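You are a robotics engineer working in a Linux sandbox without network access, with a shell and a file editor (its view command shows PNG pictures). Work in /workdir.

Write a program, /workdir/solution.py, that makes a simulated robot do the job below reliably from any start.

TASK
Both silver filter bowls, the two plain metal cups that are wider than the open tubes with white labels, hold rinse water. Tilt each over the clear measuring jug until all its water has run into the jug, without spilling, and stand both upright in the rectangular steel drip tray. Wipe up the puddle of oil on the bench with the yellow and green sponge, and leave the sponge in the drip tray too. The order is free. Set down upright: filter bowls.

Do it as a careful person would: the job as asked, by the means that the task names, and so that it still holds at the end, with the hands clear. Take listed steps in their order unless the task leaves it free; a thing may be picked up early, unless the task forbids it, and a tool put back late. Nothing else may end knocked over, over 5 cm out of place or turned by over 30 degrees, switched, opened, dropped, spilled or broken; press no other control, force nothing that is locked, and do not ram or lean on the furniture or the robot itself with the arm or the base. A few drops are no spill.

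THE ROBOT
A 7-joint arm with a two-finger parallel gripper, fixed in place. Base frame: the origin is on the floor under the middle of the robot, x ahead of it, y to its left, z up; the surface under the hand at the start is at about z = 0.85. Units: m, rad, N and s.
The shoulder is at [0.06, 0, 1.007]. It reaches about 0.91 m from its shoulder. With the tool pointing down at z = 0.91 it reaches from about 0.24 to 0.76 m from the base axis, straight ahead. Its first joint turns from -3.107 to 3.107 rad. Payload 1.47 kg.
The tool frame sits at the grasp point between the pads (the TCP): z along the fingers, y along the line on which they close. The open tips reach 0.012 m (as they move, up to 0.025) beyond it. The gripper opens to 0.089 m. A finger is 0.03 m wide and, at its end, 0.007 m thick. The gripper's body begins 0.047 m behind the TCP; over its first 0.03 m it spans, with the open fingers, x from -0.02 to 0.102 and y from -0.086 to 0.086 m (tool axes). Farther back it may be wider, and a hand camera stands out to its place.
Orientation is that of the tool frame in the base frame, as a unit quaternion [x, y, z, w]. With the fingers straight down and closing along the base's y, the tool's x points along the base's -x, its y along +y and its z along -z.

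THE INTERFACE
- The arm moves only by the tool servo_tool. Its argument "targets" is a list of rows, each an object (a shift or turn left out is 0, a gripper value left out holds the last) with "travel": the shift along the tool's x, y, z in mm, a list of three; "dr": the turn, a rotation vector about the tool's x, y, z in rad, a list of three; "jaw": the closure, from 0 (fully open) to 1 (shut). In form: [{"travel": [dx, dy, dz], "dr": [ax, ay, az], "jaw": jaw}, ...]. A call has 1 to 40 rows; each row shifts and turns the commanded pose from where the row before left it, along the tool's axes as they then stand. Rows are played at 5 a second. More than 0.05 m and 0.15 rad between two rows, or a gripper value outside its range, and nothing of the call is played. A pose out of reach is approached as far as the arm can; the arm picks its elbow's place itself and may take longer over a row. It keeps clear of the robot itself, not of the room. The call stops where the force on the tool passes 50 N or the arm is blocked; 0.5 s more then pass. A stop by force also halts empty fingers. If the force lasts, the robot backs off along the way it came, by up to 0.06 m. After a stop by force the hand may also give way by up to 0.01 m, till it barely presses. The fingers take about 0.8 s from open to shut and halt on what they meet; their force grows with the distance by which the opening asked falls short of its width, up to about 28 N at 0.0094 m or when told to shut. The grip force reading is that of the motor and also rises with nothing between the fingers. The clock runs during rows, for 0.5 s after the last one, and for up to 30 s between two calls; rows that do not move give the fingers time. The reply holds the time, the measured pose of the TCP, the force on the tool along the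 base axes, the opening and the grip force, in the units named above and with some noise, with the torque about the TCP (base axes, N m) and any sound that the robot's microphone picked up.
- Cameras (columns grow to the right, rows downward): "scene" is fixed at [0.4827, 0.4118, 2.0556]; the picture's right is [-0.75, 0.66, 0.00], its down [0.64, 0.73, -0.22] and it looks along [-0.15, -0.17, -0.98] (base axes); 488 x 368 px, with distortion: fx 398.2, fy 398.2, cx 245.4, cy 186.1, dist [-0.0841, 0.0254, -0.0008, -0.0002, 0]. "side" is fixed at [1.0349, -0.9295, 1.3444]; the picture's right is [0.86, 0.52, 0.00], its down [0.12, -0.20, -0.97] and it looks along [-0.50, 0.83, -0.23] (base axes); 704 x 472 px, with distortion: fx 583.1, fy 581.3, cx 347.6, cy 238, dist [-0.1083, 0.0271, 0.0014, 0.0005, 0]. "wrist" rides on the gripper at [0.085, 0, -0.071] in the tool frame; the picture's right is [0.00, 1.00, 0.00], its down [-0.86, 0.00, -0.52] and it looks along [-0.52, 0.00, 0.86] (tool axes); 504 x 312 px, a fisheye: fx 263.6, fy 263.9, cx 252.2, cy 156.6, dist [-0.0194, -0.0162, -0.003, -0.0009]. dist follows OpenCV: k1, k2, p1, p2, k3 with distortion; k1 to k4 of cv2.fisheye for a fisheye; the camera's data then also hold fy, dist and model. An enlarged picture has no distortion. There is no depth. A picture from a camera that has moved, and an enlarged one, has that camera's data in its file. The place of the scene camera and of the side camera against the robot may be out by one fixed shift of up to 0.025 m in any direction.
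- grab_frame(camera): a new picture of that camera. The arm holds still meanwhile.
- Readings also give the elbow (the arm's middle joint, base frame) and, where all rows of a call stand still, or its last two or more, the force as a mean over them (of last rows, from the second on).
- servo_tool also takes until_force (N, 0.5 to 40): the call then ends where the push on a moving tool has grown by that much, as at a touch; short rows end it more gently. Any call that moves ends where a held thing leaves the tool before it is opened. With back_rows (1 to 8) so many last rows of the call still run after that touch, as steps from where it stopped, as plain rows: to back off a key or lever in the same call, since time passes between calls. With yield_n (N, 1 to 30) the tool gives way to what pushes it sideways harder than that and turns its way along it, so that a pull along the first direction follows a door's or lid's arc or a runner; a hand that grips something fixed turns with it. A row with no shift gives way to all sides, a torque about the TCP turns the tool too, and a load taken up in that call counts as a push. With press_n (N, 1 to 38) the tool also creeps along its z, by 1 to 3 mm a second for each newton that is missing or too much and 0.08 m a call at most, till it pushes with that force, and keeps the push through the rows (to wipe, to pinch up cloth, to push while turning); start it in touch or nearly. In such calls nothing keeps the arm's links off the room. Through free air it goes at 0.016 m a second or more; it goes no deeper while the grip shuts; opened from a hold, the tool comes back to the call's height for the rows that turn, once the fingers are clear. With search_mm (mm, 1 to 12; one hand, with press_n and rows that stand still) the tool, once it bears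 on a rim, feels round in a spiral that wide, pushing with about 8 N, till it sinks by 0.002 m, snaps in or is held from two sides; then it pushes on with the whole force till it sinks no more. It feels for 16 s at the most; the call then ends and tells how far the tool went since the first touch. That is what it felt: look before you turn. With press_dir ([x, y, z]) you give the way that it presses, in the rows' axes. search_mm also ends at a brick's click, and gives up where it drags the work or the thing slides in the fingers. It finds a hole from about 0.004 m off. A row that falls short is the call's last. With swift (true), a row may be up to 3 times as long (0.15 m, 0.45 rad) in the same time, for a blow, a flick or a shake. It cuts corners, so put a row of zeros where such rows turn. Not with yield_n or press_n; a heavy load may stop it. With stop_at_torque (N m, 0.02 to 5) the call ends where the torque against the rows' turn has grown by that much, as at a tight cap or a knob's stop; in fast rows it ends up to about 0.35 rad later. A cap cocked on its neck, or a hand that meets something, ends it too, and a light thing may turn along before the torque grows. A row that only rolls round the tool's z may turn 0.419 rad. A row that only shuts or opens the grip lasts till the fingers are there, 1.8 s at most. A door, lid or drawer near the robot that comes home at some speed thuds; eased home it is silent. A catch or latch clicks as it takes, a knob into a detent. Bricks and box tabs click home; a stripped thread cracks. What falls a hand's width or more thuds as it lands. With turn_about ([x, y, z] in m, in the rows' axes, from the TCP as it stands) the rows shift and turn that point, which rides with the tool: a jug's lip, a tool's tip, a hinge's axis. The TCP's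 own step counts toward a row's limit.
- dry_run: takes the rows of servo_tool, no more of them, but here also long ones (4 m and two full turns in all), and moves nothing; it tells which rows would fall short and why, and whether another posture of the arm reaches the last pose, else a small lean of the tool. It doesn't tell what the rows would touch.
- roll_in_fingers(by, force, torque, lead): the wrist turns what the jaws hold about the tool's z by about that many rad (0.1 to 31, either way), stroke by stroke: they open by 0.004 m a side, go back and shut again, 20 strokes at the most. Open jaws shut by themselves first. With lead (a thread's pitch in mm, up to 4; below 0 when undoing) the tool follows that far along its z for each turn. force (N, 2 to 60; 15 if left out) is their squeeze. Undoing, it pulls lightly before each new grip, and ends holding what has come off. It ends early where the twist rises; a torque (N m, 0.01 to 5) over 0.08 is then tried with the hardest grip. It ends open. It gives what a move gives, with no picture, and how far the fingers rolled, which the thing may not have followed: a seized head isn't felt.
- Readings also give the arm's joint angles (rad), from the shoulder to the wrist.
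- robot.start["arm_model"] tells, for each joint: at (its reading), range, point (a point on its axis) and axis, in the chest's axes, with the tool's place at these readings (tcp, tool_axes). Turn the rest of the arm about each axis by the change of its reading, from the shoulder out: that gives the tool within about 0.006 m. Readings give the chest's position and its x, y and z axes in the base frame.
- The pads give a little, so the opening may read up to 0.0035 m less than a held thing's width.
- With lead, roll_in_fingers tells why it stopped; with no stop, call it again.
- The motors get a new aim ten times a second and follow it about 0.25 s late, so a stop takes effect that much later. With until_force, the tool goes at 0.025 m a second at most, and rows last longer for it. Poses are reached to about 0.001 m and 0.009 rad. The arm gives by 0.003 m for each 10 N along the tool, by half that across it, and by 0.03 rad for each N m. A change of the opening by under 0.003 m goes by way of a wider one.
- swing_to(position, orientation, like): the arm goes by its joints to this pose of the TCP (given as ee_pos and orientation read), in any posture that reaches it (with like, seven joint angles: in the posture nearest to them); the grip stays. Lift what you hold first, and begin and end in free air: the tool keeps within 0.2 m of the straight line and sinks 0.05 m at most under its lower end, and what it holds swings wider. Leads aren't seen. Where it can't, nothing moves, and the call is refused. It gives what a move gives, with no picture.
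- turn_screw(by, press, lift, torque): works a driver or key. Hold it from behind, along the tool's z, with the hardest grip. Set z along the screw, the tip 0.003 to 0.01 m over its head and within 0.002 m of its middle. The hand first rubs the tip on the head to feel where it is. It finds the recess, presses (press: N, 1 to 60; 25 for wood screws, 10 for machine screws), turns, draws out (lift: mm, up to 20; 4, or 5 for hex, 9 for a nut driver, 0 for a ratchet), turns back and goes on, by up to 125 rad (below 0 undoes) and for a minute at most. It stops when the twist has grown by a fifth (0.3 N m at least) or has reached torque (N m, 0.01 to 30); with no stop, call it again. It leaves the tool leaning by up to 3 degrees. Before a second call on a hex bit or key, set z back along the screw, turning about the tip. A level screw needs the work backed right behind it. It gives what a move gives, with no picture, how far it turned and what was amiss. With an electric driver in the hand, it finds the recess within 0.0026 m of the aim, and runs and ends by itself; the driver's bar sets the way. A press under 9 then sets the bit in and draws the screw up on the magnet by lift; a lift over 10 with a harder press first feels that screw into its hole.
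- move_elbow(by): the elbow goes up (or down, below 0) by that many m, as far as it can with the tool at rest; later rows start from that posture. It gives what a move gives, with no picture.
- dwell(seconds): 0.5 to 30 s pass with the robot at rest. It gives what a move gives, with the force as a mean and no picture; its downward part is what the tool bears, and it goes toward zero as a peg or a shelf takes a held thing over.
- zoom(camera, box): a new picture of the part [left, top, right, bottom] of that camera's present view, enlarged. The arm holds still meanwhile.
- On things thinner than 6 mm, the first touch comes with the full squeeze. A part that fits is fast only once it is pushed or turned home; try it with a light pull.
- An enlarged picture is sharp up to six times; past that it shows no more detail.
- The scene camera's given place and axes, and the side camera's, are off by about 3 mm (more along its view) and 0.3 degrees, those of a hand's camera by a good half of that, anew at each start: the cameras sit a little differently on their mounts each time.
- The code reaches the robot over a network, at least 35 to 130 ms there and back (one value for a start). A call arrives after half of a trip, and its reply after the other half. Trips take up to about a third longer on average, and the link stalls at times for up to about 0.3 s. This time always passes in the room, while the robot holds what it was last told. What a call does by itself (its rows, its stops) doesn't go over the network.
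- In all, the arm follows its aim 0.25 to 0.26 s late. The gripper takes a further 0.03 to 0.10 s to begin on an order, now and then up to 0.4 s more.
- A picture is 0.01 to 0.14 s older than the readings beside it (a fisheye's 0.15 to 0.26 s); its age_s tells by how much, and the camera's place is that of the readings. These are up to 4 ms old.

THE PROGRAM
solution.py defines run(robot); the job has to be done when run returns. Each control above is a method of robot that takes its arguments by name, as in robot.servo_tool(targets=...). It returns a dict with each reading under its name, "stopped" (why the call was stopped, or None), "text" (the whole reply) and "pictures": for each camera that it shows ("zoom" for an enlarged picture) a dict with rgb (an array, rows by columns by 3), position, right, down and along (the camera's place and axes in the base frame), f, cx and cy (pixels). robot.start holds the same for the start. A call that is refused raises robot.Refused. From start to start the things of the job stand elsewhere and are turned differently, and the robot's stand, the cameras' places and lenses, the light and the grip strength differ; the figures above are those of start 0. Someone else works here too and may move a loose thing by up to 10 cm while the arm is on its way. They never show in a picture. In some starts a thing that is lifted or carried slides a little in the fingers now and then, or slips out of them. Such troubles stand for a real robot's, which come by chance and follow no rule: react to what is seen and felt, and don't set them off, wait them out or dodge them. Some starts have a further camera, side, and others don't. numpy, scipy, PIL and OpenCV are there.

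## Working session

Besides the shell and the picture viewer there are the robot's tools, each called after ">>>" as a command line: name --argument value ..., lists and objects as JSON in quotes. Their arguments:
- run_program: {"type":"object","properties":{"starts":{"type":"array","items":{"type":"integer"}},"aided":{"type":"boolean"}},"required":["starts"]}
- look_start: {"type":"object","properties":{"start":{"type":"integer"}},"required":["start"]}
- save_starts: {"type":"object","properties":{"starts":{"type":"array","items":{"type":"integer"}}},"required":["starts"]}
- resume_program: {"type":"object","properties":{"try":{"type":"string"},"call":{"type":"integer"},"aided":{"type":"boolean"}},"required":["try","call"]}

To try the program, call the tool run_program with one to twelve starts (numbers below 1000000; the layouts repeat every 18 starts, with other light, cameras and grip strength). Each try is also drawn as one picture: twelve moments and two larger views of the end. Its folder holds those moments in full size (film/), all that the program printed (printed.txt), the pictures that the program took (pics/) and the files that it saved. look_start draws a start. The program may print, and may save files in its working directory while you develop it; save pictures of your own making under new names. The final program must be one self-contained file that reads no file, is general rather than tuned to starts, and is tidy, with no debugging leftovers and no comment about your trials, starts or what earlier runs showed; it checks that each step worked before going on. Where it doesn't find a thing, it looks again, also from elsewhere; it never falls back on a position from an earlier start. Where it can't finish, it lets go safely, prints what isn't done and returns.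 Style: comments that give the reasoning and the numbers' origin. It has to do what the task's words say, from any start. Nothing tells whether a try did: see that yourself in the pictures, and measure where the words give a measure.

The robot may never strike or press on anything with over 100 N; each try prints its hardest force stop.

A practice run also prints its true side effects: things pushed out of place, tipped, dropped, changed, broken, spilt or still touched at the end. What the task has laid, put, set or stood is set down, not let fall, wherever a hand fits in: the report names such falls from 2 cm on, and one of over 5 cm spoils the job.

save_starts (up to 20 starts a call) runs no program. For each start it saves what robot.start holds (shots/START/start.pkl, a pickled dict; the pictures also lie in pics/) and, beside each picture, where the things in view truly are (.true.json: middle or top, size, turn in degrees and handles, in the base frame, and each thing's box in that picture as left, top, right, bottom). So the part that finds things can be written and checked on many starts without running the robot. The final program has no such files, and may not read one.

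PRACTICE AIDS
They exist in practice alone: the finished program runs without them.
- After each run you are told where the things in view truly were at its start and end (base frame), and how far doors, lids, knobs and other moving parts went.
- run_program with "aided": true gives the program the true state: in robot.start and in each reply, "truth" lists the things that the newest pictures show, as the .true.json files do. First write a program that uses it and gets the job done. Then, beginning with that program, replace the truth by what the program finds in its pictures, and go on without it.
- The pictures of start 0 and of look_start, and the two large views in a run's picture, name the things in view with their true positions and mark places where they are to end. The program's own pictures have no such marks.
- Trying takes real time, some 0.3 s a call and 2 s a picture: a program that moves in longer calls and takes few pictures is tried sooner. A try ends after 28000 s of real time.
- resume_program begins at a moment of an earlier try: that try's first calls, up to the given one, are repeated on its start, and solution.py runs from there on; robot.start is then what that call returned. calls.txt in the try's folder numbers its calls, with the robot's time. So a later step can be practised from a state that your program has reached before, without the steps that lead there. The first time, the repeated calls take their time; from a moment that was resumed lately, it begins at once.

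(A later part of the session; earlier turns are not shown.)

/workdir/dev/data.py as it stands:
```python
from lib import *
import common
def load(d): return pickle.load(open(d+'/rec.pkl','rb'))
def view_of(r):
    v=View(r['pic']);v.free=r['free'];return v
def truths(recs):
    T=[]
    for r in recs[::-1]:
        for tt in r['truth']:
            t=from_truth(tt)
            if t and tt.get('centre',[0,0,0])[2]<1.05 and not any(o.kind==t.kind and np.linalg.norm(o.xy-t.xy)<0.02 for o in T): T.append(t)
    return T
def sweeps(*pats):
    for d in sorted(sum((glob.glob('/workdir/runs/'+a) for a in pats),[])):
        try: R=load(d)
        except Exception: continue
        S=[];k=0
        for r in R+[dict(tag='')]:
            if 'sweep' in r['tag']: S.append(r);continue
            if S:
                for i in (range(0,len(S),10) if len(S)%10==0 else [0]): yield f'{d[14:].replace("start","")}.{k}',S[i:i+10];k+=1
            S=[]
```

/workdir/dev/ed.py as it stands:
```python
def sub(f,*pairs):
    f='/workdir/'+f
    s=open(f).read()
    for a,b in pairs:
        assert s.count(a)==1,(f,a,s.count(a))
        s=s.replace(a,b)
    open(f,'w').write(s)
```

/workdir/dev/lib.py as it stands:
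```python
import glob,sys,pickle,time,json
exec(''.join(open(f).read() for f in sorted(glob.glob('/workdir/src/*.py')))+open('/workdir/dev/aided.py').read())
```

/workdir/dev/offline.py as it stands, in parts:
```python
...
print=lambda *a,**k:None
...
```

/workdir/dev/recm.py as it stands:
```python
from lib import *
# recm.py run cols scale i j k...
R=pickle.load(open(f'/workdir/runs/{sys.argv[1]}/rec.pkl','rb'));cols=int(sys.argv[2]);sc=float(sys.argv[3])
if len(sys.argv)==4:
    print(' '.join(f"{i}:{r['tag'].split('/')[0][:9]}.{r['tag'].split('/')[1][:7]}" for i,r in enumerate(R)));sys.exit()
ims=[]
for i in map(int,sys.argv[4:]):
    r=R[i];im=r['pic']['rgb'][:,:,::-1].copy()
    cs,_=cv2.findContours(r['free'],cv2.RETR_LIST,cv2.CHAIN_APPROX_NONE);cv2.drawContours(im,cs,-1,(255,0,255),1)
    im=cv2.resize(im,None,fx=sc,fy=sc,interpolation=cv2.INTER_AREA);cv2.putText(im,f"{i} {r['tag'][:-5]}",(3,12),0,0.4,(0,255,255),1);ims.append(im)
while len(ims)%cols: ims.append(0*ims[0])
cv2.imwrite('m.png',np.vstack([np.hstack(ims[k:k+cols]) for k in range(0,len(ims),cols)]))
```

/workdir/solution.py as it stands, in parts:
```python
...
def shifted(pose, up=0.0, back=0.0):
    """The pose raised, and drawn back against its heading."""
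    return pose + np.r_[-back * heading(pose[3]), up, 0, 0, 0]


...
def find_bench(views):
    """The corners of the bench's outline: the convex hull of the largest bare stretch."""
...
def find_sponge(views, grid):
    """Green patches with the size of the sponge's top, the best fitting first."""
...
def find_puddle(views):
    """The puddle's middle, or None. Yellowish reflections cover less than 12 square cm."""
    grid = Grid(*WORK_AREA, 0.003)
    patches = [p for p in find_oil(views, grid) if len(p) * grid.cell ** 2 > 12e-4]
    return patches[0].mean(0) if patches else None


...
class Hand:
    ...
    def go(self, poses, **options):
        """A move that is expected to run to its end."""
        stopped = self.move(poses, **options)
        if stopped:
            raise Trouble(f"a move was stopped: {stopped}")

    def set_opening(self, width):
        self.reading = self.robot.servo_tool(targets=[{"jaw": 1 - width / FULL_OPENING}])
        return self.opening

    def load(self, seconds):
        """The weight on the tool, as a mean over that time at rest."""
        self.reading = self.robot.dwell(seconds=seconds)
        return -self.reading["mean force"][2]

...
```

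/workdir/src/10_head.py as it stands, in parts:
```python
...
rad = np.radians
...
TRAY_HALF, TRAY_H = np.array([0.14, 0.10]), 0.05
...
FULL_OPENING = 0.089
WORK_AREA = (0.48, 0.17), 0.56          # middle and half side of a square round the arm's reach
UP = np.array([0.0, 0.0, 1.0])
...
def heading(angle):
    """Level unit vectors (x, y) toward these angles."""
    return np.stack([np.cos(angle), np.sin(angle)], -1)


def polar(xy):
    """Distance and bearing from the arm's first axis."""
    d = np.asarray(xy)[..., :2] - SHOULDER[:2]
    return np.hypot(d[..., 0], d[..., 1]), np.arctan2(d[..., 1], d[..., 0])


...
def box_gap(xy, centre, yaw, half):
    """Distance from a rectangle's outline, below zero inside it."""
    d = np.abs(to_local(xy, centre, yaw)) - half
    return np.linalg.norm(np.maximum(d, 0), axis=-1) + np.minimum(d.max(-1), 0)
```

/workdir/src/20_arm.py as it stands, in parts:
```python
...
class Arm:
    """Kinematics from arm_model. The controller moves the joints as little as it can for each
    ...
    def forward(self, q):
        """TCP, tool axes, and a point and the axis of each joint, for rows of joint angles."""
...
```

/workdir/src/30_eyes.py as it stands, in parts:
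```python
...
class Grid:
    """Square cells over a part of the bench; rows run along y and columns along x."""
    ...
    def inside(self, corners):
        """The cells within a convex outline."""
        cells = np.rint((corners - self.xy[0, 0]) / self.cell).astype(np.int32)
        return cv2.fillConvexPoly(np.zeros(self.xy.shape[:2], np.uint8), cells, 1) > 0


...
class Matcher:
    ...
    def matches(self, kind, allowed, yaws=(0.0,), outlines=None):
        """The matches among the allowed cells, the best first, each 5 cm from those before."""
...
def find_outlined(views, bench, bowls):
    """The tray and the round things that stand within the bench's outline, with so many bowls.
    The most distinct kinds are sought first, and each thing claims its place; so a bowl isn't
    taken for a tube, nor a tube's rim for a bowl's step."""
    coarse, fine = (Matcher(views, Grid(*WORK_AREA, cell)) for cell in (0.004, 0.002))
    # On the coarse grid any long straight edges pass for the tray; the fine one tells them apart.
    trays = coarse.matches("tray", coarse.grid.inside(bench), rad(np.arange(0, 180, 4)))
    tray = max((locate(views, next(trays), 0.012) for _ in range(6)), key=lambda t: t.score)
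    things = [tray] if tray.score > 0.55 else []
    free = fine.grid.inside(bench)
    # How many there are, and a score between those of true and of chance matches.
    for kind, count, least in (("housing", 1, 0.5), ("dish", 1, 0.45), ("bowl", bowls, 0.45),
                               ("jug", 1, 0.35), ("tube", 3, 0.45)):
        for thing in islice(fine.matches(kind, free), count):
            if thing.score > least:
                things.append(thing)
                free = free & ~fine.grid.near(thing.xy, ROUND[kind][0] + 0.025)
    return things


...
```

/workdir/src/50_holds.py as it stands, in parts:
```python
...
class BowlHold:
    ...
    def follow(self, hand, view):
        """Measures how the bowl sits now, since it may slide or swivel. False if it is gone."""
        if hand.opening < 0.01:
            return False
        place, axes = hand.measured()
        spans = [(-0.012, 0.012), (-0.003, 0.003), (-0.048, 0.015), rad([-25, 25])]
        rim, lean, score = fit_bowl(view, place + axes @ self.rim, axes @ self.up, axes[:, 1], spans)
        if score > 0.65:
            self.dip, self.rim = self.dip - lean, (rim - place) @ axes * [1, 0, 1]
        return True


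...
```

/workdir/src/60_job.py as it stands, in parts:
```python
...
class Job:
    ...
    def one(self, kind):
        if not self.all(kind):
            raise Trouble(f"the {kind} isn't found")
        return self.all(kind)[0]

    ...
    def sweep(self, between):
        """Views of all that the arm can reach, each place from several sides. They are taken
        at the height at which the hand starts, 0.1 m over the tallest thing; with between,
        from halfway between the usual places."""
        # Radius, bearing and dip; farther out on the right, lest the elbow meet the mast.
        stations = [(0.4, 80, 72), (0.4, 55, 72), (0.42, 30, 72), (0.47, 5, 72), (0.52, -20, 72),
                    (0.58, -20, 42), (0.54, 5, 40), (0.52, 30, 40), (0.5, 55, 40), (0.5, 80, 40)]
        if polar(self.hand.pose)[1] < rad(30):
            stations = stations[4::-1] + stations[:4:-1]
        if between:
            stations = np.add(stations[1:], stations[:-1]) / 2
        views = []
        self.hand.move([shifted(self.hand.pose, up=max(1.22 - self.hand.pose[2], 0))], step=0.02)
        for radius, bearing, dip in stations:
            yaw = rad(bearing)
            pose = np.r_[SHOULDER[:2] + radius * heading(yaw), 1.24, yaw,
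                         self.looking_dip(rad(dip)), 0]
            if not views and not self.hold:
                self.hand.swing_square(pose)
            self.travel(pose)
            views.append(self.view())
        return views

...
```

```bash
cd /workdir && python - <<'EOF'
import os,glob,pickle
d='runs/017_start59'
L=pickle.load(open(d+'/log.pkl','rb'));clock={n:r.get('clock') for n,_,_,r in L}
f=sorted(glob.glob(d+'/pics/*.png'));t0=os.path.getmtime(d+'/solution.py')
print(' '.join(f"{os.path.basename(x)[:3]}:{os.path.getmtime(x)-t0:.0f}" for x in f))
print([(n,c) for n,c in clock.items() if n%20==0])
EOF
head -30 runs/017_start59/calls.txt; ls -l --time-style=full-iso runs/016_start52/solution.py runs/016_start5*/log.pkl | cut -c30-; nproc; uptime
```

```text
000:-1797956779 000:-1797956779 000:-1797956779 006:-1797956779 009:-1797956779 017:-1797956779 021:-1797956779 029:-1797956779 033:-1797956779 036:-1797956779 040:-1797956779 047:-1797956779 051:-1797956779 055:-1797956779 062:-1797956779 078:-1797956779 092:-1797956779 098:-1797956779 104:-1797956779 119:-1797956779 122:-1797956779 129:-1797956779 146:-1797956779 150:-1797956779 160:-1797956779 163:-1797956779 170:-1797956779 173:-1797956779 179:-1797956779 183:-1797956779 186:-1797956779 189:-1797956779 196:-1797956779 199:-1797956779 213:-1797956779 216:-1797956779 219:-1797956779 223:-1797956779 227:-1797956779 230:-1797956779 233:-1797956779 240:-1797956779 245:-1797956779 248:-1797956779 258:-1797956779 262:-1797956779 268:-1797956779 271:-1797956779 277:-1797956779 280:-1797956779 284:-1797956779 287:-1797956779 290:-1797956779 296:-1797956779 305:-1797956779 308:-1797956779 311:-1797956779 316:-1797956779 319:-1797956779 327:-1797956779 331:-1797956779 337:-1797956779 342:-1797956779 345:-1797956779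 355:-1797956779 358:-1797956779 364:-1797956779 367:-1797956779 373:-1797956779 376:-1797956779 379:-1797956779 383:-1797956779 386:-1797956779 392:-1797956779
[(20, 21.2), (40, None), (60, 77.4), (80, 115.1), (100, None), (120, 185.3), (140, 221.0), (160, None), (180, 277.4), (200, None), (220, 363.8), (240, None), (260, 412.4), (280, 446.2), (300, None), (320, 519.8), (340, 540.0)]
1 0.8 s servo_tool
2 4.1 s swing_to
3 5.0 s servo_tool
4 6.1 s dwell
5 6.2 s grab_frame
6 8.3 s servo_tool
7 9.4 s dwell
8 9.6 s grab_frame
9 10.6 s servo_tool
10 11.7 s servo_tool
11 12.8 s swing_to
12 13.9 s swing_to
13 14.9 s servo_tool
14 16.1 s dwell
15 16.2 s grab_frame
16 17.9 s servo_tool
17 19.0 s dwell
18 19.1 s grab_frame
19 20.4 s servo_tool
20 21.2 s servo_tool
21 22.4 s swing_to
22 23.5 s swing_to
23 24.5 s servo_tool
24 25.6 s dwell
25 25.7 s grab_frame
26 27.5 s servo_tool
27 28.7 s dwell
28 28.9 s grab_frame
29 30.8 s servo_tool
30 31.9 s dwell
23 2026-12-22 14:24:24.850863634 +0000 runs/016_start52/log.pkl
48 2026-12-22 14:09:37.090996589 +0000 runs/016_start52/solution.py
46 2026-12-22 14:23:17.947391078 +0000 runs/016_start53/log.pkl
67 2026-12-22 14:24:21.026972736 +0000 runs/016_start54/log.pkl
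80 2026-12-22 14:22:53.226867749 +0000 runs/016_start55/log.pkl
79 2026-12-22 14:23:40.854865610 +0000 runs/016_start56/log.pkl
87 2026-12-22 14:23:52.122865104 +0000 runs/016_start57/log.pkl
2
 16:58:58 up  3:59,  0 users,  load average: 0.77, 0.40, 0.29
```

```bash
cd /workdir/dev && export OMP_NUM_THREADS=1 && python - <<'EOF'
from ed import sub
sub('src/10_head.py',("WORK_AREA = (0.48, 0.17), 0.56 ","WORK_AREA = (0.45, 0.1), 0.58  "))
sub('src/30_eyes.py',('''    trays = coarse.matches("tray", coarse.grid.inside(bench), rad(np.arange(0, 180, 4)))
''','''    trays = coarse.matches("tray", coarse.grid.inside(bench), rad(np.arange(0, 180, 4)))
'''),
('''    free = fine.grid.inside(bench)
''','''    # The tray may cover the bench up to its edge. Beyond the arm's reach nothing matters.
    free = fine.grid.inside(bench) | (box_gap(fine.grid.xy, tray.xy, tray.yaw, TRAY_HALF) < 0)
    free &= polar(fine.grid.xy)[0] < 0.92
'''),
('("jug", 1, 0.35)','("jug", 1, 0.42)'))
sub('src/60_job.py',("[(0.4, 80, 72), (0.4, 55, 72), (0.42, 30, 72), (0.47, 5, 72), (0.52, -20, 72),","[(0.36, 80, 72), (0.36, 55, 72), (0.4, 30, 72), (0.47, 5, 72), (0.52, -20, 68),"))
sub('src/50_holds.py',('''            self.dip, self.rim = self.dip - lean, (rim - place) @ axes * [1, 0, 1]
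''','''            self.rim = (rim - place) @ axes * [1, 0, 1]
            self.dip -= lean if abs(lean) > rad(4) else 0       # less is within the fit's error
'''))
EOF
cat > faults.py <<'EOF'
import os
class Faulty(Watched):
    plan={61:'jug',62:'traybowl',63:'traysponge',64:'bowl',65:'sponge',66:'dropsponge',67:'jug2',68:'traybowl2'}
    def __init__(s,robot):
        super().__init__(robot);s.fault=s.plan.get(int(os.getcwd().split('start')[-1]))
    def hit(s,name,thing=None,shift=None):
        if s.fault!=name: return False
        s.fault=None;print('FAULT',name)
        if thing: thing.xy=thing.xy+shift
        return True
    def pour(s):
        s.hit('jug',s.one('jug'),[0.02,0.07]);s.hit('jug2',s.one('jug'),[0.07,-0.03]);super().pour()
    def stand_bowl(s):
        t=s.one('tray');s.hit('traybowl',t,0.05*heading(t.yaw+np.pi/2)*np.sign(heading(t.yaw+np.pi/2).sum())+0.05*heading(t.yaw));s.hit('traybowl2',t,[-0.05,0.08]);super().stand_bowl()
    def lay_sponge(s):
        s.hit('traysponge',s.one('tray'),[-0.03,0.09]);super().lay_sponge()
    def take_bowl(s,b):
        s.hit('bowl',b,[0.03,0.03]);super().take_bowl(b)
    def take_sponge(s):
        s.hit('sponge',s.one('sponge'),[-0.04,-0.02]);super().take_sponge()
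    def grip(s,thing,hold,width):
        super().grip(thing,hold,width)
        if thing.kind=='sponge' and s.hit('dropsponge'):
            s.hand.set_opening(0.074);s.hand.go([shifted(s.hand.pose,up=0.045)]);s.hand.set_opening(width)
EOF
python offline.py -b 0 5 9 | sed -E 's/ ok .* gap/ ok gap/'; cat > t21.py <<'EOF'
from data import *
import resource,tracemalloc
name,S=list(sweeps('017_start58'))[-1];V=[view_of(r) for r in S]
tracemalloc.start();t0=time.time()
F=find_outlined(V,find_bench(V),2);print([(t.kind,round(float(t.score),2)) for t in F],time.time()-t0,tracemalloc.get_traced_memory()[1]/1e6);tracemalloc.reset_peak()
find_sponge(V,Grid(*WORK_AREA,0.003));find_puddle(V);print(time.time()-t0,tracemalloc.get_traced_memory()[1]/1e6)
EOF
python t21.py; cd ..; cat src/*.py dev/aided.py dev/faults.py > solution.py
```

```text
0  ok gap+0.005 (-3, 'setd:0.1/615(a80,d70)', 'travel<travel<sweep<survey', '') sw76/2.23 11s
5  ok gap+0.001 (-4, 'setd:3.2/62(a-76,d30)', 'travel<travel<set_down<stand_bowl', '') sw84/2.35 12s
9  ok gap+0.005 (-3, '', 'travel<travel<sweep<survey', '') sw58/2.42 10s
[('tray', 0.7), ('housing', 0.71), ('dish', 0.72), ('bowl', 0.69), ('bowl', 0.56), ('jug', 0.59), ('tube', 0.88), ('tube', 0.77), ('tube', 0.5)] 10.449962615966797 97.694377
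11.413363218307495 64.32574
```

```bash
cd /workdir/dev && python - <<'EOF'
from ed import sub
sub('src/60_job.py',("[(0.36, 80, 72), (0.36, 55, 72)","[(0.38, 80, 72), (0.36, 55, 72)"))
EOF
cd ..; cat src/*.py dev/aided.py dev/faults.py > solution.py
```

```text
(no output)
```

>>> run_program --starts '[61,62,63,64,65,66,67,68]' --aided true

```text
start 61: the program ran to its end; ended at 661 s after 433 calls; force stops 0; side effects: none; picture: runs/018_start61/film.png
truly, at the start (base frame, m): filter bowl middle [0.376, 0.12, 0.91], turned -25.0 degrees; measuring jug middle [0.541, 0.032, 0.922], turned 45.0 degrees; drip tray top [0.755, -0.225, 0.854], turned 155.0 degrees; filter bowl middle [0.269, 0.269, 0.91], turned -174.0 degrees; sponge middle [0.541, 0.411, 0.866]
truly, at the end (base frame, m): filter bowl middle [0.815, -0.297, 0.914], turned 81.0 degrees; measuring jug middle [0.541, 0.032, 0.922], turned 45.0 degrees; drip tray top [0.755, -0.225, 0.854], turned 155.0 degrees; filter bowl middle [0.654, -0.228, 0.914], turned 68.0 degrees; sponge middle [0.761, -0.208, 0.87]; drip tray middle [0.755, -0.225, 0.875], turned 155.0 degrees
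truly, parts that move: tare key slides from 0 (shut) to 2 (open) mm: -0 at the start, -0 to -0 on the way, -0 at the end; ultrasonic bath timer knob turns from 0 (shut) to 270 (open) degrees: 0 at the start, 0 to 0 on the way, 0 at the end; ultrasonic bath power button slides from 0 (shut) to 2 (open) mm: -0 at the start, -0 to -0 on the way, -0 at the end
done

start 62: the program ran to its end; ended at 693 s after 446 calls; force stops 0; side effects: none; picture: runs/018_start62/film.png
truly, at the start (base frame, m): filter bowl middle [0.382, 0.154, 0.91], turned -77.0 degrees; measuring jug middle [0.505, 0.067, 0.922], turned 45.0 degrees; drip tray top [0.666, -0.147, 0.854], turned 141.0 degrees; filter bowl middle [0.259, 0.224, 0.91], turned 59.0 degrees; sponge middle [0.532, 0.475, 0.866]
truly, at the end (base frame, m): filter bowl middle [0.572, -0.126, 0.914], turned -29.0 degrees; measuring jug middle [0.505, 0.067, 0.922], turned 45.0 degrees; drip tray top [0.666, -0.147, 0.854], turned 141.0 degrees; filter bowl middle [0.692, -0.233, 0.914], turned 134.0 degrees; sponge middle [0.674, -0.132, 0.87]; drip tray middle [0.666, -0.147, 0.875], turned 141.0 degrees
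truly, parts that move: tare key slides from 0 (shut) to 2 (open) mm: -0 at the start, -0 to -0 on the way, -0 at the end; ultrasonic bath power button slides from 0 (shut) to 2 (open) mm: -0 at the start, -0 to -0 on the way, -0 at the end; ultrasonic bath timer knob turns from 0 (shut) to 270 (open) degrees: 0 at the start, 0 to 0 on the way, 0 at the end
done

start 63: the program ran to its end; ended at 529 s after 326 calls; force stops 0; side effects: none; picture: runs/018_start63/film.png
truly, at the start (base frame, m): filter bowl middle [0.524, 0.182, 0.91], turned -58.0 degrees; measuring jug middle [0.445, 0.077, 0.922], turned -38.0 degrees; drip tray top [0.74, -0.15, 0.854], turned 152.0 degrees; filter bowl middle [0.37, 0.226, 0.91], turned -25.0 degrees; sponge middle [0.59, 0.474, 0.866]
truly, at the end (base frame, m): filter bowl middle [0.797, -0.232, 0.914], turned -173.0 degrees; measuring jug middle [0.445, 0.077, 0.922], turned -38.0 degrees; drip tray top [0.74, -0.15, 0.854], turned 152.0 degrees; filter bowl middle [0.646, -0.151, 0.914], turned -39.0 degrees; sponge middle [0.703, -0.075, 0.87]; drip tray middle [0.74, -0.15, 0.875], turned 152.0 degrees
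truly, parts that move: tare key slides from 0 (shut) to 2 (open) mm: -0 at the start, -0 to -0 on the way, -0 at the end; ultrasonic bath timer knob turns from 0 (shut) to 270 (open) degrees: 0 at the start, 0 to 0 on the way, 0 at the end; ultrasonic bath power button slides from 0 (shut) to 2 (open) mm: -0 at the start, -0 to -0 on the way, -0 at the end
done

start 64: the program ran to its end; ended at 647 s after 433 calls; force stops 0; side effects: none; picture: runs/018_start64/film.png
truly, at the start (base frame, m): filter bowl middle [0.434, 0.095, 0.91], turned -63.0 degrees; measuring jug middle [0.576, 0.067, 0.922], turned 45.0 degrees; drip tray top [0.735, -0.113, 0.854], turned -45.0 degrees; filter bowl middle [0.414, 0.28, 0.91], turned -5.0 degrees; sponge middle [0.566, 0.434, 0.866]
truly, at the end (base frame, m): filter bowl middle [0.761, -0.205, 0.914], turned -79.0 degrees; measuring jug middle [0.576, 0.067, 0.922], turned 45.0 degrees; drip tray top [0.735, -0.113, 0.854], turned -45.0 degrees; filter bowl middle [0.637, -0.085, 0.914], turned 54.0 degrees; sponge middle [0.737, -0.103, 0.87]; drip tray middle [0.735, -0.113, 0.875], turned -45.0 degrees
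truly, parts that move: tare key slides from 0 (shut) to 2 (open) mm: -0 at the start, -0 to -0 on the way, -0 at the end; ultrasonic bath timer knob turns from 0 (shut) to 270 (open) degrees: 0 at the start, 0 to 0 on the way, 0 at the end; ultrasonic bath power button slides from 0 (shut) to 2 (open) mm: -0 at the start, -0 to -0 on the way, -0 at the end
done

start 65: the program ran to its end; ended at 624 s after 395 calls; force stops 0; side effects: none; picture: runs/018_start65/film.png
truly, at the start (base frame, m): filter bowl middle [0.257, 0.195, 0.91], turned 116.0 degrees; measuring jug middle [0.5, 0.047, 0.922], turned 45.0 degrees; drip tray top [0.656, -0.133, 0.854], turned -62.0 degrees; filter bowl middle [0.281, 0.376, 0.91], turned 27.0 degrees; sponge middle [0.438, 0.396, 0.866]
truly, at the end (base frame, m): filter bowl middle [0.65, -0.23, 0.914], turned -19.0 degrees; measuring jug middle [0.5, 0.047, 0.922], turned 45.0 degrees; drip tray top [0.656, -0.133, 0.854], turned -62.0 degrees; filter bowl middle [0.574, -0.077, 0.914], turned -77.0 degrees; sponge middle [0.649, -0.099, 0.87]; drip tray middle [0.656, -0.133, 0.875], turned -62.0 degrees; metal sleeve middle [0.831, 0.004, 0.905], turned -33.0 degrees
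truly, parts that move: tare key slides from 0 (shut) to 2 (open) mm: -0 at the start, -0 to -0 on the way, -0 at the end; ultrasonic bath timer knob turns from 0 (shut) to 270 (open) degrees: 0 at the start, 0 to 0 on the way, 0 at the end; ultrasonic bath power button slides from 0 (shut) to 2 (open) mm: -0 at the start, -0 to -0 on the way, -0 at the end
done

start 66: the program ran to its end; ended at 671 s after 452 calls; force stops 0; side effects: none; picture: runs/018_start66/film.png
truly, at the start (base frame, m): filter bowl middle [0.274, 0.313, 0.91], turned 4.0 degrees; measuring jug middle [0.541, 0.102, 0.922], turned 45.0 degrees; drip tray top [0.699, -0.123, 0.854], turned 126.0 degrees; filter bowl middle [0.387, 0.113, 0.91], turned 50.0 degrees; sponge middle [0.324, 0.491, 0.866]
truly, at the end (base frame, m): filter bowl middle [0.687, -0.024, 0.914], turned -97.0 degrees; measuring jug middle [0.541, 0.102, 0.922], turned 45.0 degrees; drip tray top [0.699, -0.123, 0.854], turned 126.0 degrees; filter bowl middle [0.786, -0.164, 0.914], turned 34.0 degrees; sponge middle [0.689, -0.129, 0.87]; drip tray middle [0.699, -0.123, 0.875], turned 126.0 degrees
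truly, parts that move: tare key slides from 0 (shut) to 2 (open) mm: -0 at the start, -0 to -0 on the way, -0 at the end; ultrasonic bath power button slides from 0 (shut) to 2 (open) mm: -0 at the start, -0 to -0 on the way, -0 at the end; ultrasonic bath timer knob turns from 0 (shut) to 270 (open) degrees: 0 at the start, 0 to 0 on the way, 0 at the end
done

start 67: the program ran to its end; ended at 774 s after 519 calls; force stops 0; side effects: none; picture: runs/018_start67/film.png
truly, at the start (base frame, m): filter bowl middle [0.411, 0.238, 0.91], turned -175.0 degrees; measuring jug middle [0.484, 0.041, 0.922], turned -22.0 degrees; drip tray top [0.75, -0.191, 0.854], turned -42.0 degrees; filter bowl middle [0.254, 0.347, 0.91], turned 21.0 degrees; sponge middle [0.474, 0.361, 0.866]
truly, at the end (base frame, m): filter bowl middle [0.659, -0.167, 0.914], turned -135.0 degrees; measuring jug middle [0.484, 0.041, 0.922], turned -22.0 degrees; drip tray top [0.75, -0.191, 0.854], turned -42.0 degrees; filter bowl middle [0.788, -0.282, 0.914], turned -164.0 degrees; sponge middle [0.76, -0.18, 0.87]; drip tray middle [0.75, -0.191, 0.875], turned -42.0 degrees
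truly, parts that move: tare key slides from 0 (shut) to 2 (open) mm: -0 at the start, -0 to -0 on the way, -0 at the end; ultrasonic bath timer knob turns from 0 (shut) to 270 (open) degrees: 0 at the start, 0 to 0 on the way, 0 at the end; ultrasonic bath power button slides from 0 (shut) to 2 (open) mm: -0 at the start, -0 to -0 on the way, -0 at the end
done

start 68: the program ran to its end; ended at 644 s after 406 calls; force stops 0; side effects: none; picture: runs/018_start68/film.png
truly, at the start (base frame, m): filter bowl middle [0.254, 0.262, 0.91], turned 134.0 degrees; measuring jug middle [0.541, 0.102, 0.922], turned 45.0 degrees; drip tray top [0.66, -0.092, 0.854], turned 139.0 degrees; filter bowl middle [0.374, 0.346, 0.91], turned -40.0 degrees; sponge middle [0.57, 0.466, 0.866]
truly, at the end (base frame, m): filter bowl middle [0.761, -0.114, 0.914], turned 45.0 degrees; measuring jug middle [0.541, 0.102, 0.922], turned 45.0 degrees; drip tray top [0.66, -0.092, 0.854], turned 139.0 degrees; filter bowl middle [0.584, -0.041, 0.914], turned 9.0 degrees; sponge middle [0.649, -0.098, 0.87]; drip tray middle [0.66, -0.092, 0.875], turned 139.0 degrees
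truly, parts that move: tare key slides from 0 (shut) to 2 (open) mm: -0 at the start, -0 to -0 on the way, -0 at the end; ultrasonic bath power button slides from 0 (shut) to 2 (open) mm: -0 at the start, -0 to -0 on the way, -0 at the end; ultrasonic bath timer knob turns from 0 (shut) to 270 (open) degrees: 0 at the start, 0 to 0 on the way, 0 at the end
done
```

```bash
cd /workdir; for s in 61 62 63 64 65 66 67 68; do echo "== $s"; grep -A9 FAULT runs/018_start$s/out.txt | grep -vE "^ hold.*(take_bowl|pour)" | cut -c1-170; echo " ..."; grep -E "Trouble|#|END" runs/018_start$s/out.txt | cut -c1-200; done
```

```text
== 61
FAULT jug
pour 183 2.0/11
 confirm 189 jug 0.98 shift 74/e2/a-3
Trouble: the jug is 0.074 m from where it was
 hold 192 recover o0.0711 g20.4 fit1.27 rim31 dip30 e[ 0  0 -1  0]
survey 271 19 tra1.01/e5/a-1 hou0.99/e2 dis0.62/e6 jug0.59/e5/a-3 spo0.96/e3/a1 bow0.00/e4 tubes 3 oil 0
pour 271 2.2/13
 ...
Trouble: the jug is 0.074 m from where it was
END [] 661.0
== 62
FAULT traybowl
set the bowl down 197 -6.6/83
 hold 220 set_down o0.0727 g27.3 fit0.92 rim26 dip30 e[ 1  0 -6  0]
Trouble: a move was stopped: stopped in row 9: the force on the tool changed by as much as was asked; the commanded pose now lies on the row's line, as far along as the t
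 hold 223 recover o0.0727 g27.4 fit1.43 rim29 dip30 e[-1  0 -2 -1]
survey 300 19 tra0.88/e10/a0 hou0.94/e1 dis0.61/e3 spo0.97/e1/a-0 jug0.00/e4/a3 bow0.00/e4 tubes 3 oil 0
set the bowl down 300 -13.3/140
 hold 303 set_down o0.0718 g24.5 fit1.24 rim21 dip35 e[ 0  0 -1  0]
 hold 306 touch_down o0.0718 g24.0 fit1.36 rim20 dip35 e[ 1  0 -1  0]
survey 352 10 tra0.97/e3/a0 hou0.94/e1 dis0.66/e4 bow0.78/e1 bow0.66/e3 jug0.56/e3/a3 spo0.93/e3/a-2 tubes 3 oil 0
 ...
Trouble: a move was stopped: stopped in row 9: the force on the tool changed by as much as was asked; the commanded pose now lies on the row's line, as far along as the tool got
END [] 692.5
== 63
FAULT traysponge
set the sponge down 181 -15.3/371
 hold 187 set_down o0.0475 g4.6
 hold 190 touch_down o0.0475 g5.3
survey 233 10 tra0.81/e2/a-1 hou1.01/e2 dis0.63/e6 bow0.69/e3 bow0.64/e2 jug0.60/e2/a-2 spo0.97/e4/a2 tubes 1 oil 0
take a bowl 233 2.4/21
 confirm 248 bowl 0.90 shift 4/e3
 confirm 251 bowl 1.20 shift 2/e1
 confirm 254 bowl 0.97 shift 1/e2
 ...
END [] 529.1
== 64
FAULT bowl
take a bowl 63 2.7/32
 confirm 71 bowl 0.17 shift 19/e27
Trouble: the bowl isn't seen at its place
survey 112 10 tra0.87/e3/a-0 hou0.90/e2 dis0.65/e6 bow0.61/e3 bow0.59/e4 jug0.59/e4/a0 spo0.92/e1/a-0 tubes 1 oil 1102
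take the sponge 112 0.6/93
 confirm 117 sponge 0.94 shift 2/e0/a0
 hold 122 take_sponge o0.0473 g4.7
wipe 122 0.2/63
 hold 126 touch_down o0.0473 g4.5
 ...
Trouble: the bowl isn't seen at its place
Trouble: there is no clear way to set the bowl down
END [] 647.3
== 65
FAULT sponge
take the sponge 65 0.5/105
 confirm 73 sponge 0.94 shift 45/e2/a0
Trouble: the sponge is 0.045 m from where it was
survey 116 10 tra1.08/e4/a1 hou0.94/e1 dis0.66/e4 bow0.73/e1 bow0.59/e3 jug0.63/e2/a0 spo0.94/e1/a-0 tubes 3 oil 1136
take the sponge 116 0.2/162
 confirm 124 sponge 0.94 shift 3/e2/a0
 hold 129 take_sponge o0.0469 g4.4
wipe 129 -0.6/116
 hold 133 touch_down o0.0469 g3.9
 ...
Trouble: the sponge is 0.045 m from where it was
END [] 623.4
== 66
FAULT dropsponge
 hold 76 take_sponge o0.0736 g0.1
Trouble: the sponge has left the hand
survey 115 10 tra0.97/e1/a0 hou0.92/e1 dis0.64/e5 bow0.66/e3 bow0.63/e4 jug0.68/e3/a0 spo0.96/e1/a-0 tubes 3 oil 1123
take the sponge 115 3.1/111
 confirm 123 sponge 0.93 shift 1/e2/a1
 hold 128 take_sponge o0.0476 g4.6
wipe 128 -0.6/90
 hold 132 touch_down o0.0476 g4.4
 hold 144 wipe o0.0467 g4.6
 ...
Trouble: the sponge has left the hand
Trouble: the bowl has slid down in the fingers
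END [] 670.6
== 67
FAULT jug2
pour 87 2.0/13
 confirm 108 jug 0.91 shift 75/e1/a5
Trouble: the jug is 0.075 m from where it was
 hold 111 recover o0.0712 g27.4 fit1.21 rim32 dip30 e[-1  1  2  1]
survey 154 10 tra0.91/e2/a1 hou0.87/e3 dis0.61/e12 bow0.46/e2 jug0.52/e5/a5 spo0.92/e3/a0 tubes 3 oil 1180
pour 154 2.3/13
 ...
Trouble: the jug is 0.075 m from where it was
# 168 servo_tool 233.5 [0.4491, 0.0579, 1.096] 0.0764 None ['the forearm leant on something, up to 24 N']
# 169 dwell 237.0 [0.4488, 0.0578, 1.0963] 0.0764 None ['the forearm leant on something, up to 23 N']
# 170 dwell 240.5 [0.4488, 0.0578, 1.0963] 0.0764 None ['the forearm leant on something, up to 21 N']
# 171 dwell 241.6 [0.4488, 0.0578, 1.0963] 0.0764 None ['the forearm leant on something, up to 21 N']
# 173 servo_tool 246.7 [0.3885, 0.0664, 1.1342] 0.0709 None ['the forearm leant on something, up to 21 N']
Trouble: at 23.5 N the bowl still holds water
END [] 773.7
== 68
FAULT traybowl2
set the bowl down 194 -10.7/68
 hold 200 set_down o0.0716 g25.3 fit1.25 rim27 dip30 e[ 2 -1  0  0]
Trouble: a move was stopped: stopped in row 8: the force on the tool changed by as much as was asked; the commanded pose now lies on the row's line, as far along as the t
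 hold 203 recover o0.0716 g25.1 fit1.28 rim26 dip30 e[ 2  0 -1  0]
survey 245 10 tra0.89/e4/a0 hou0.91/e3 dis0.62/e3 bow0.65/e4 jug0.45/e4/a0 spo0.97/e2/a1 tubes 3 oil 0
set the bowl down 245 -14.3/131
 hold 251 set_down o0.0716 g25.6 fit1.23 rim26 dip30 e[ 2  0 -1  1]
 hold 255 touch_down o0.0716 g25.5 fit1.34 rim26 dip30 e[ 2  0 -1  0]
survey 300 10 tra0.74/e4/a0 hou0.91/e3 dis0.61/e5 bow0.70/e4 bow0.69/e1 jug0.63/e5/a0 spo0.98/e1/a2 tubes 3 oil 0
 ...
Trouble: a move was stopped: stopped in row 8: the force on the tool changed by as much as was asked; the commanded pose now lies on the row's line, as far along as the tool got
END [] 643.7
```

```bash
cd /workdir/dev && export OMP_NUM_THREADS=1; sed -n 1,45p ../runs/018_start67/out.txt | cut -c1-150; python - <<'EOF'
from data import *
L=pickle.load(open('/workdir/runs/018_start67/log.pkl','rb'));arm=Arm(common.load(0))
for n,name,k,r in L:
    if 155<=n<=175 and 'joint angles' in r:
        q=np.array([r['joint angles']]);l=arm.forward(q)
        print(n,name[:5],r['ee_pos'],r['force'],r['opening'],q[0].round(2),'elbow',l[2][0,3].round(2),'wrist',l[2][0,4].round(3))
L=pickle.load(open('/workdir/runs/018_start66/log.pkl','rb'))
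print([(n,r['opening'],r['grip_force']) for n,name,k,r in L if 68<=n<=77 and 'opening' in r])
EOF
python recm.py 018_start67 4 1 | tr ' ' '\n' | grep -n pour | head -12
```

```text
survey 66 13 tra0.87/e4/a-0 hou0.86/e3 dis0.63/e10 bow0.65/e2 bow0.65/e4 jug0.63/e3/a5 spo0.94/e3/a1 tubes 3 oil 1180
take a bowl 66 3.3/30
 confirm 74 bowl 0.82 shift 8/e4
 confirm 77 bowl 1.18 shift 2/e3
 confirm 80 bowl 1.14 shift 0/e3
 hold 84 take_bowl o0.0712 g27.7 fit1.02 rim32 dip30 e[-2  0  2  0]
 hold 87 take_bowl o0.0712 g27.8 fit1.08 rim32 dip30 e[-2  0  2  0]
FAULT jug2
pour 87 2.0/13
 hold 105 pour o0.0712 g27.4 fit1.27 rim32 dip30 e[-1  0  2  0]
 hold 108 pour o0.0712 g27.4 fit1.14 rim32 dip30 e[-1  0  2  0]
 confirm 108 jug 0.91 shift 75/e1/a5
Trouble: the jug is 0.075 m from where it was
 hold 111 recover o0.0712 g27.4 fit1.21 rim32 dip30 e[-1  1  2  1]
survey 154 10 tra0.91/e2/a1 hou0.87/e3 dis0.61/e12 bow0.46/e2 jug0.52/e5/a5 spo0.92/e3/a0 tubes 3 oil 1180
pour 154 2.3/13
 hold 163 pour o0.0712 g27.9 fit1.15 rim31 dip30 e[-1  0  2  0]
 hold 166 pour o0.0712 g27.8 fit1.06 rim32 dip30 e[-2  0  2  0]
 confirm 166 jug 0.89 shift 7/e2/a5
# 168 servo_tool 233.5 [0.4491, 0.0579, 1.096] 0.0764 None ['the forearm leant on something, up to 24 N']
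# 169 dwell 237.0 [0.4488, 0.0578, 1.0963] 0.0764 None ['the forearm leant on something, up to 23 N']
# 170 dwell 240.5 [0.4488, 0.0578, 1.0963] 0.0764 None ['the forearm leant on something, up to 21 N']
# 171 dwell 241.6 [0.4488, 0.0578, 1.0963] 0.0764 None ['the forearm leant on something, up to 21 N']
 hold 172 pour o0.0764 g27.8 fit0.75 rim30 dip30 e[-1 -4 -3 -8]
# 173 servo_tool 246.7 [0.3885, 0.0664, 1.1342] 0.0709 None ['the forearm leant on something, up to 21 N']
Trouble: at 23.5 N the bowl still holds water
 hold 175 recover o0.0709 g27.3 fit1.05 rim37 dip25 e[-2  0  1 -1]
set the bowl down 175 0.1/23
 hold 181 set_down o0.0709 g27.1 fit1.06 rim37 dip25 e[-2  0  2  1]
 hold 184 touch_down o0.0709 g27.0 fit1.08 rim37 dip25 e[-1  0  3  1]
survey 228 10 tra0.87/e4/a-0 hou0.91/e3 dis0.65/e6 bow0.70/e4 bow0.66/e2 jug0.60/e3/a5 spo0.93/e3/a1 tubes 3 oil 1177
take the sponge 228 0.5/159
 confirm 236 sponge 0.91 shift 2/e2/a-0
 hold 241 take_sponge o0.0478 g4.7
wipe 241 0.8/22
 hold 245 touch_down o0.0478 g4.8
 hold 257 wipe o0.0476 g4.9
 oil left 0
set the sponge down 269 -15.2/214
 hold 275 set_down o0.0476 g4.9
 hold 278 touch_down o0.0476 g4.6
survey 323 10 tra0.89/e4/a-0 hou0.88/e3 dis0.66/e10 bow0.67/e4 bow0.66/e2 jug0.60/e3/a5 spo0.97/e5/a0 tubes 3 oil 0
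take a bowl 323 2.8/37
 confirm 338 bowl 0.99 shift 3/e3
 confirm 341 bowl 1.12 shift 3/e3
155 servo [0.5524, -0.0851, 1.2028] [0.2, 0.7, -3.7] 0.0712 [-0.34 -0.39  0.3   2.09 -0.66  0.83  1.07] elbow [0.   0.04 1.3 ] wrist [0.352 0.021 1.326]
156 swing [0.554, -0.0844, 1.2028] [-1.0, -0.3, -3.5] 0.0712 [-0.19 -0.38  0.19  2.08 -0.72  0.87  1.12] elbow [0.   0.02 1.3 ] wrist [0.353 0.019 1.329]
157 swing [0.5542, -0.0846, 1.2027] [1.2, 0.3, -4.0] 0.0712 [ 0.02 -0.36  0.02  2.06 -0.81  0.92  1.17] elbow [ 0.  -0.   1.3] wrist [0.354 0.016 1.332]
158 servo [0.5033, -0.0183, 1.177] [0.8, 0.2, -3.9] 0.0712 [ 0.02 -0.34  0.3   2.05 -0.86  1.32  1.59] elbow [0.01 0.01 1.3 ] wrist [0.343 0.123 1.322]
159 swing [0.505, -0.019, 1.1758] [0.7, -0.5, -3.4] 0.0712 [ 0.21 -0.31  0.15  2.04 -0.92  1.37  1.63] elbow [ 0.02 -0.    1.3 ] wrist [0.347 0.122 1.323]
160 swing [0.5047, -0.019, 1.1762] [0.1, -0.9, -3.9] 0.0712 [ 0.38 -0.31  0.02  2.04 -0.96  1.41  1.65] elbow [ 0.02 -0.01  1.3 ] wrist [0.347 0.122 1.325]
161 servo [0.3853, 0.0715, 1.1247] [-0.6, 0.5, -3.9] 0.0712 [ 0.44 -0.02  0.28  1.84 -0.71  2.11  2.32] elbow [0.09 0.03 1.3 ] wrist [0.355 0.265 1.293]
162 dwell [0.3857, 0.071, 1.1246] [-0.2, 0.7, -3.9] 0.0712 [ 0.44 -0.02  0.28  1.84 -0.71  2.11  2.32] elbow [0.09 0.03 1.3 ] wrist [0.355 0.265 1.293]
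164 servo [0.421, 0.0666, 1.1086] [0.5, -0.3, -3.9] 0.0712 [ 0.38  0.37  0.24  1.45 -0.7   2.4   1.67] elbow [0.2  0.07 1.26] wrist [0.486 0.27  1.254]
165 dwell [0.4211, 0.0665, 1.1083] [-0.1, 0.4, -3.8] 0.0712 [ 0.38  0.37  0.24  1.46 -0.7   2.4   1.67] elbow [0.2  0.07 1.26] wrist [0.486 0.27  1.253]
167 servo [0.4267, 0.0608, 1.0791] [-0.9, 0.0, -3.6] 0.0712 [ 0.36  0.4   0.23  1.49 -0.67  2.36  1.67] elbow [0.21 0.07 1.26] wrist [0.499 0.262 1.223]
168 servo [0.4491, 0.0579, 1.096] [4.9, 2.0, -24.6] 0.0764 [ 0.33  0.75  0.31  1.27 -1.02  2.77  0.59] elbow [0.28 0.09 1.19] wrist [0.561 0.29  1.119]
169 dwell [0.4488, 0.0578, 1.0963] [4.2, 2.8, -24.1] 0.0764 [ 0.33  0.75  0.31  1.27 -1.02  2.77  0.59] elbow [0.28 0.09 1.19] wrist [0.56  0.29  1.118]
170 dwell [0.4488, 0.0578, 1.0963] [4.9, 2.8, -23.3] 0.0764 [ 0.33  0.75  0.31  1.27 -1.02  2.77  0.59] elbow [0.28 0.09 1.19] wrist [0.56  0.29  1.118]
171 dwell [0.4488, 0.0578, 1.0963] [3.8, 2.6, -23.3] 0.0764 [ 0.33  0.75  0.31  1.27 -1.02  2.77  0.59] elbow [0.28 0.09 1.19] wrist [0.56  0.29  1.118]
173 servo [0.3885, 0.0664, 1.1342] [1.0, 0.3, -2.2] 0.0709 [ 0.51 -0.    0.21  1.8  -0.73  2.15  2.25] elbow [0.1  0.03 1.3 ] wrist [0.364 0.264 1.299]
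174 dwell [0.3885, 0.0661, 1.1338] [0.7, -0.4, -1.6] 0.0709 [ 0.51 -0.    0.21  1.8  -0.72  2.15  2.25] elbow [0.1  0.03 1.3 ] wrist [0.364 0.263 1.299]
[(68, 0.0744, 1.2), (69, 0.0467, 6.5), (70, 0.074, 0.7), (71, 0.0735, 0.0), (72, 0.0454, 0.1), (73, 0.0454, 0.0), (74, 0.0454, 0.2), (76, 0.0736, 0.1), (77, 0.0736, 0.2)]
19:18:pour.check_h
20:19:pour.check_h
32:31:pour.check_h
33:32:pour.check_h
34:33:pour.check_h
71:70:pour.check_h
72:71:pour.check_h
73:72:pour.check_h
91:90:pour.check_h
92:91:pour.check_h
93:92:pour.check_h
```

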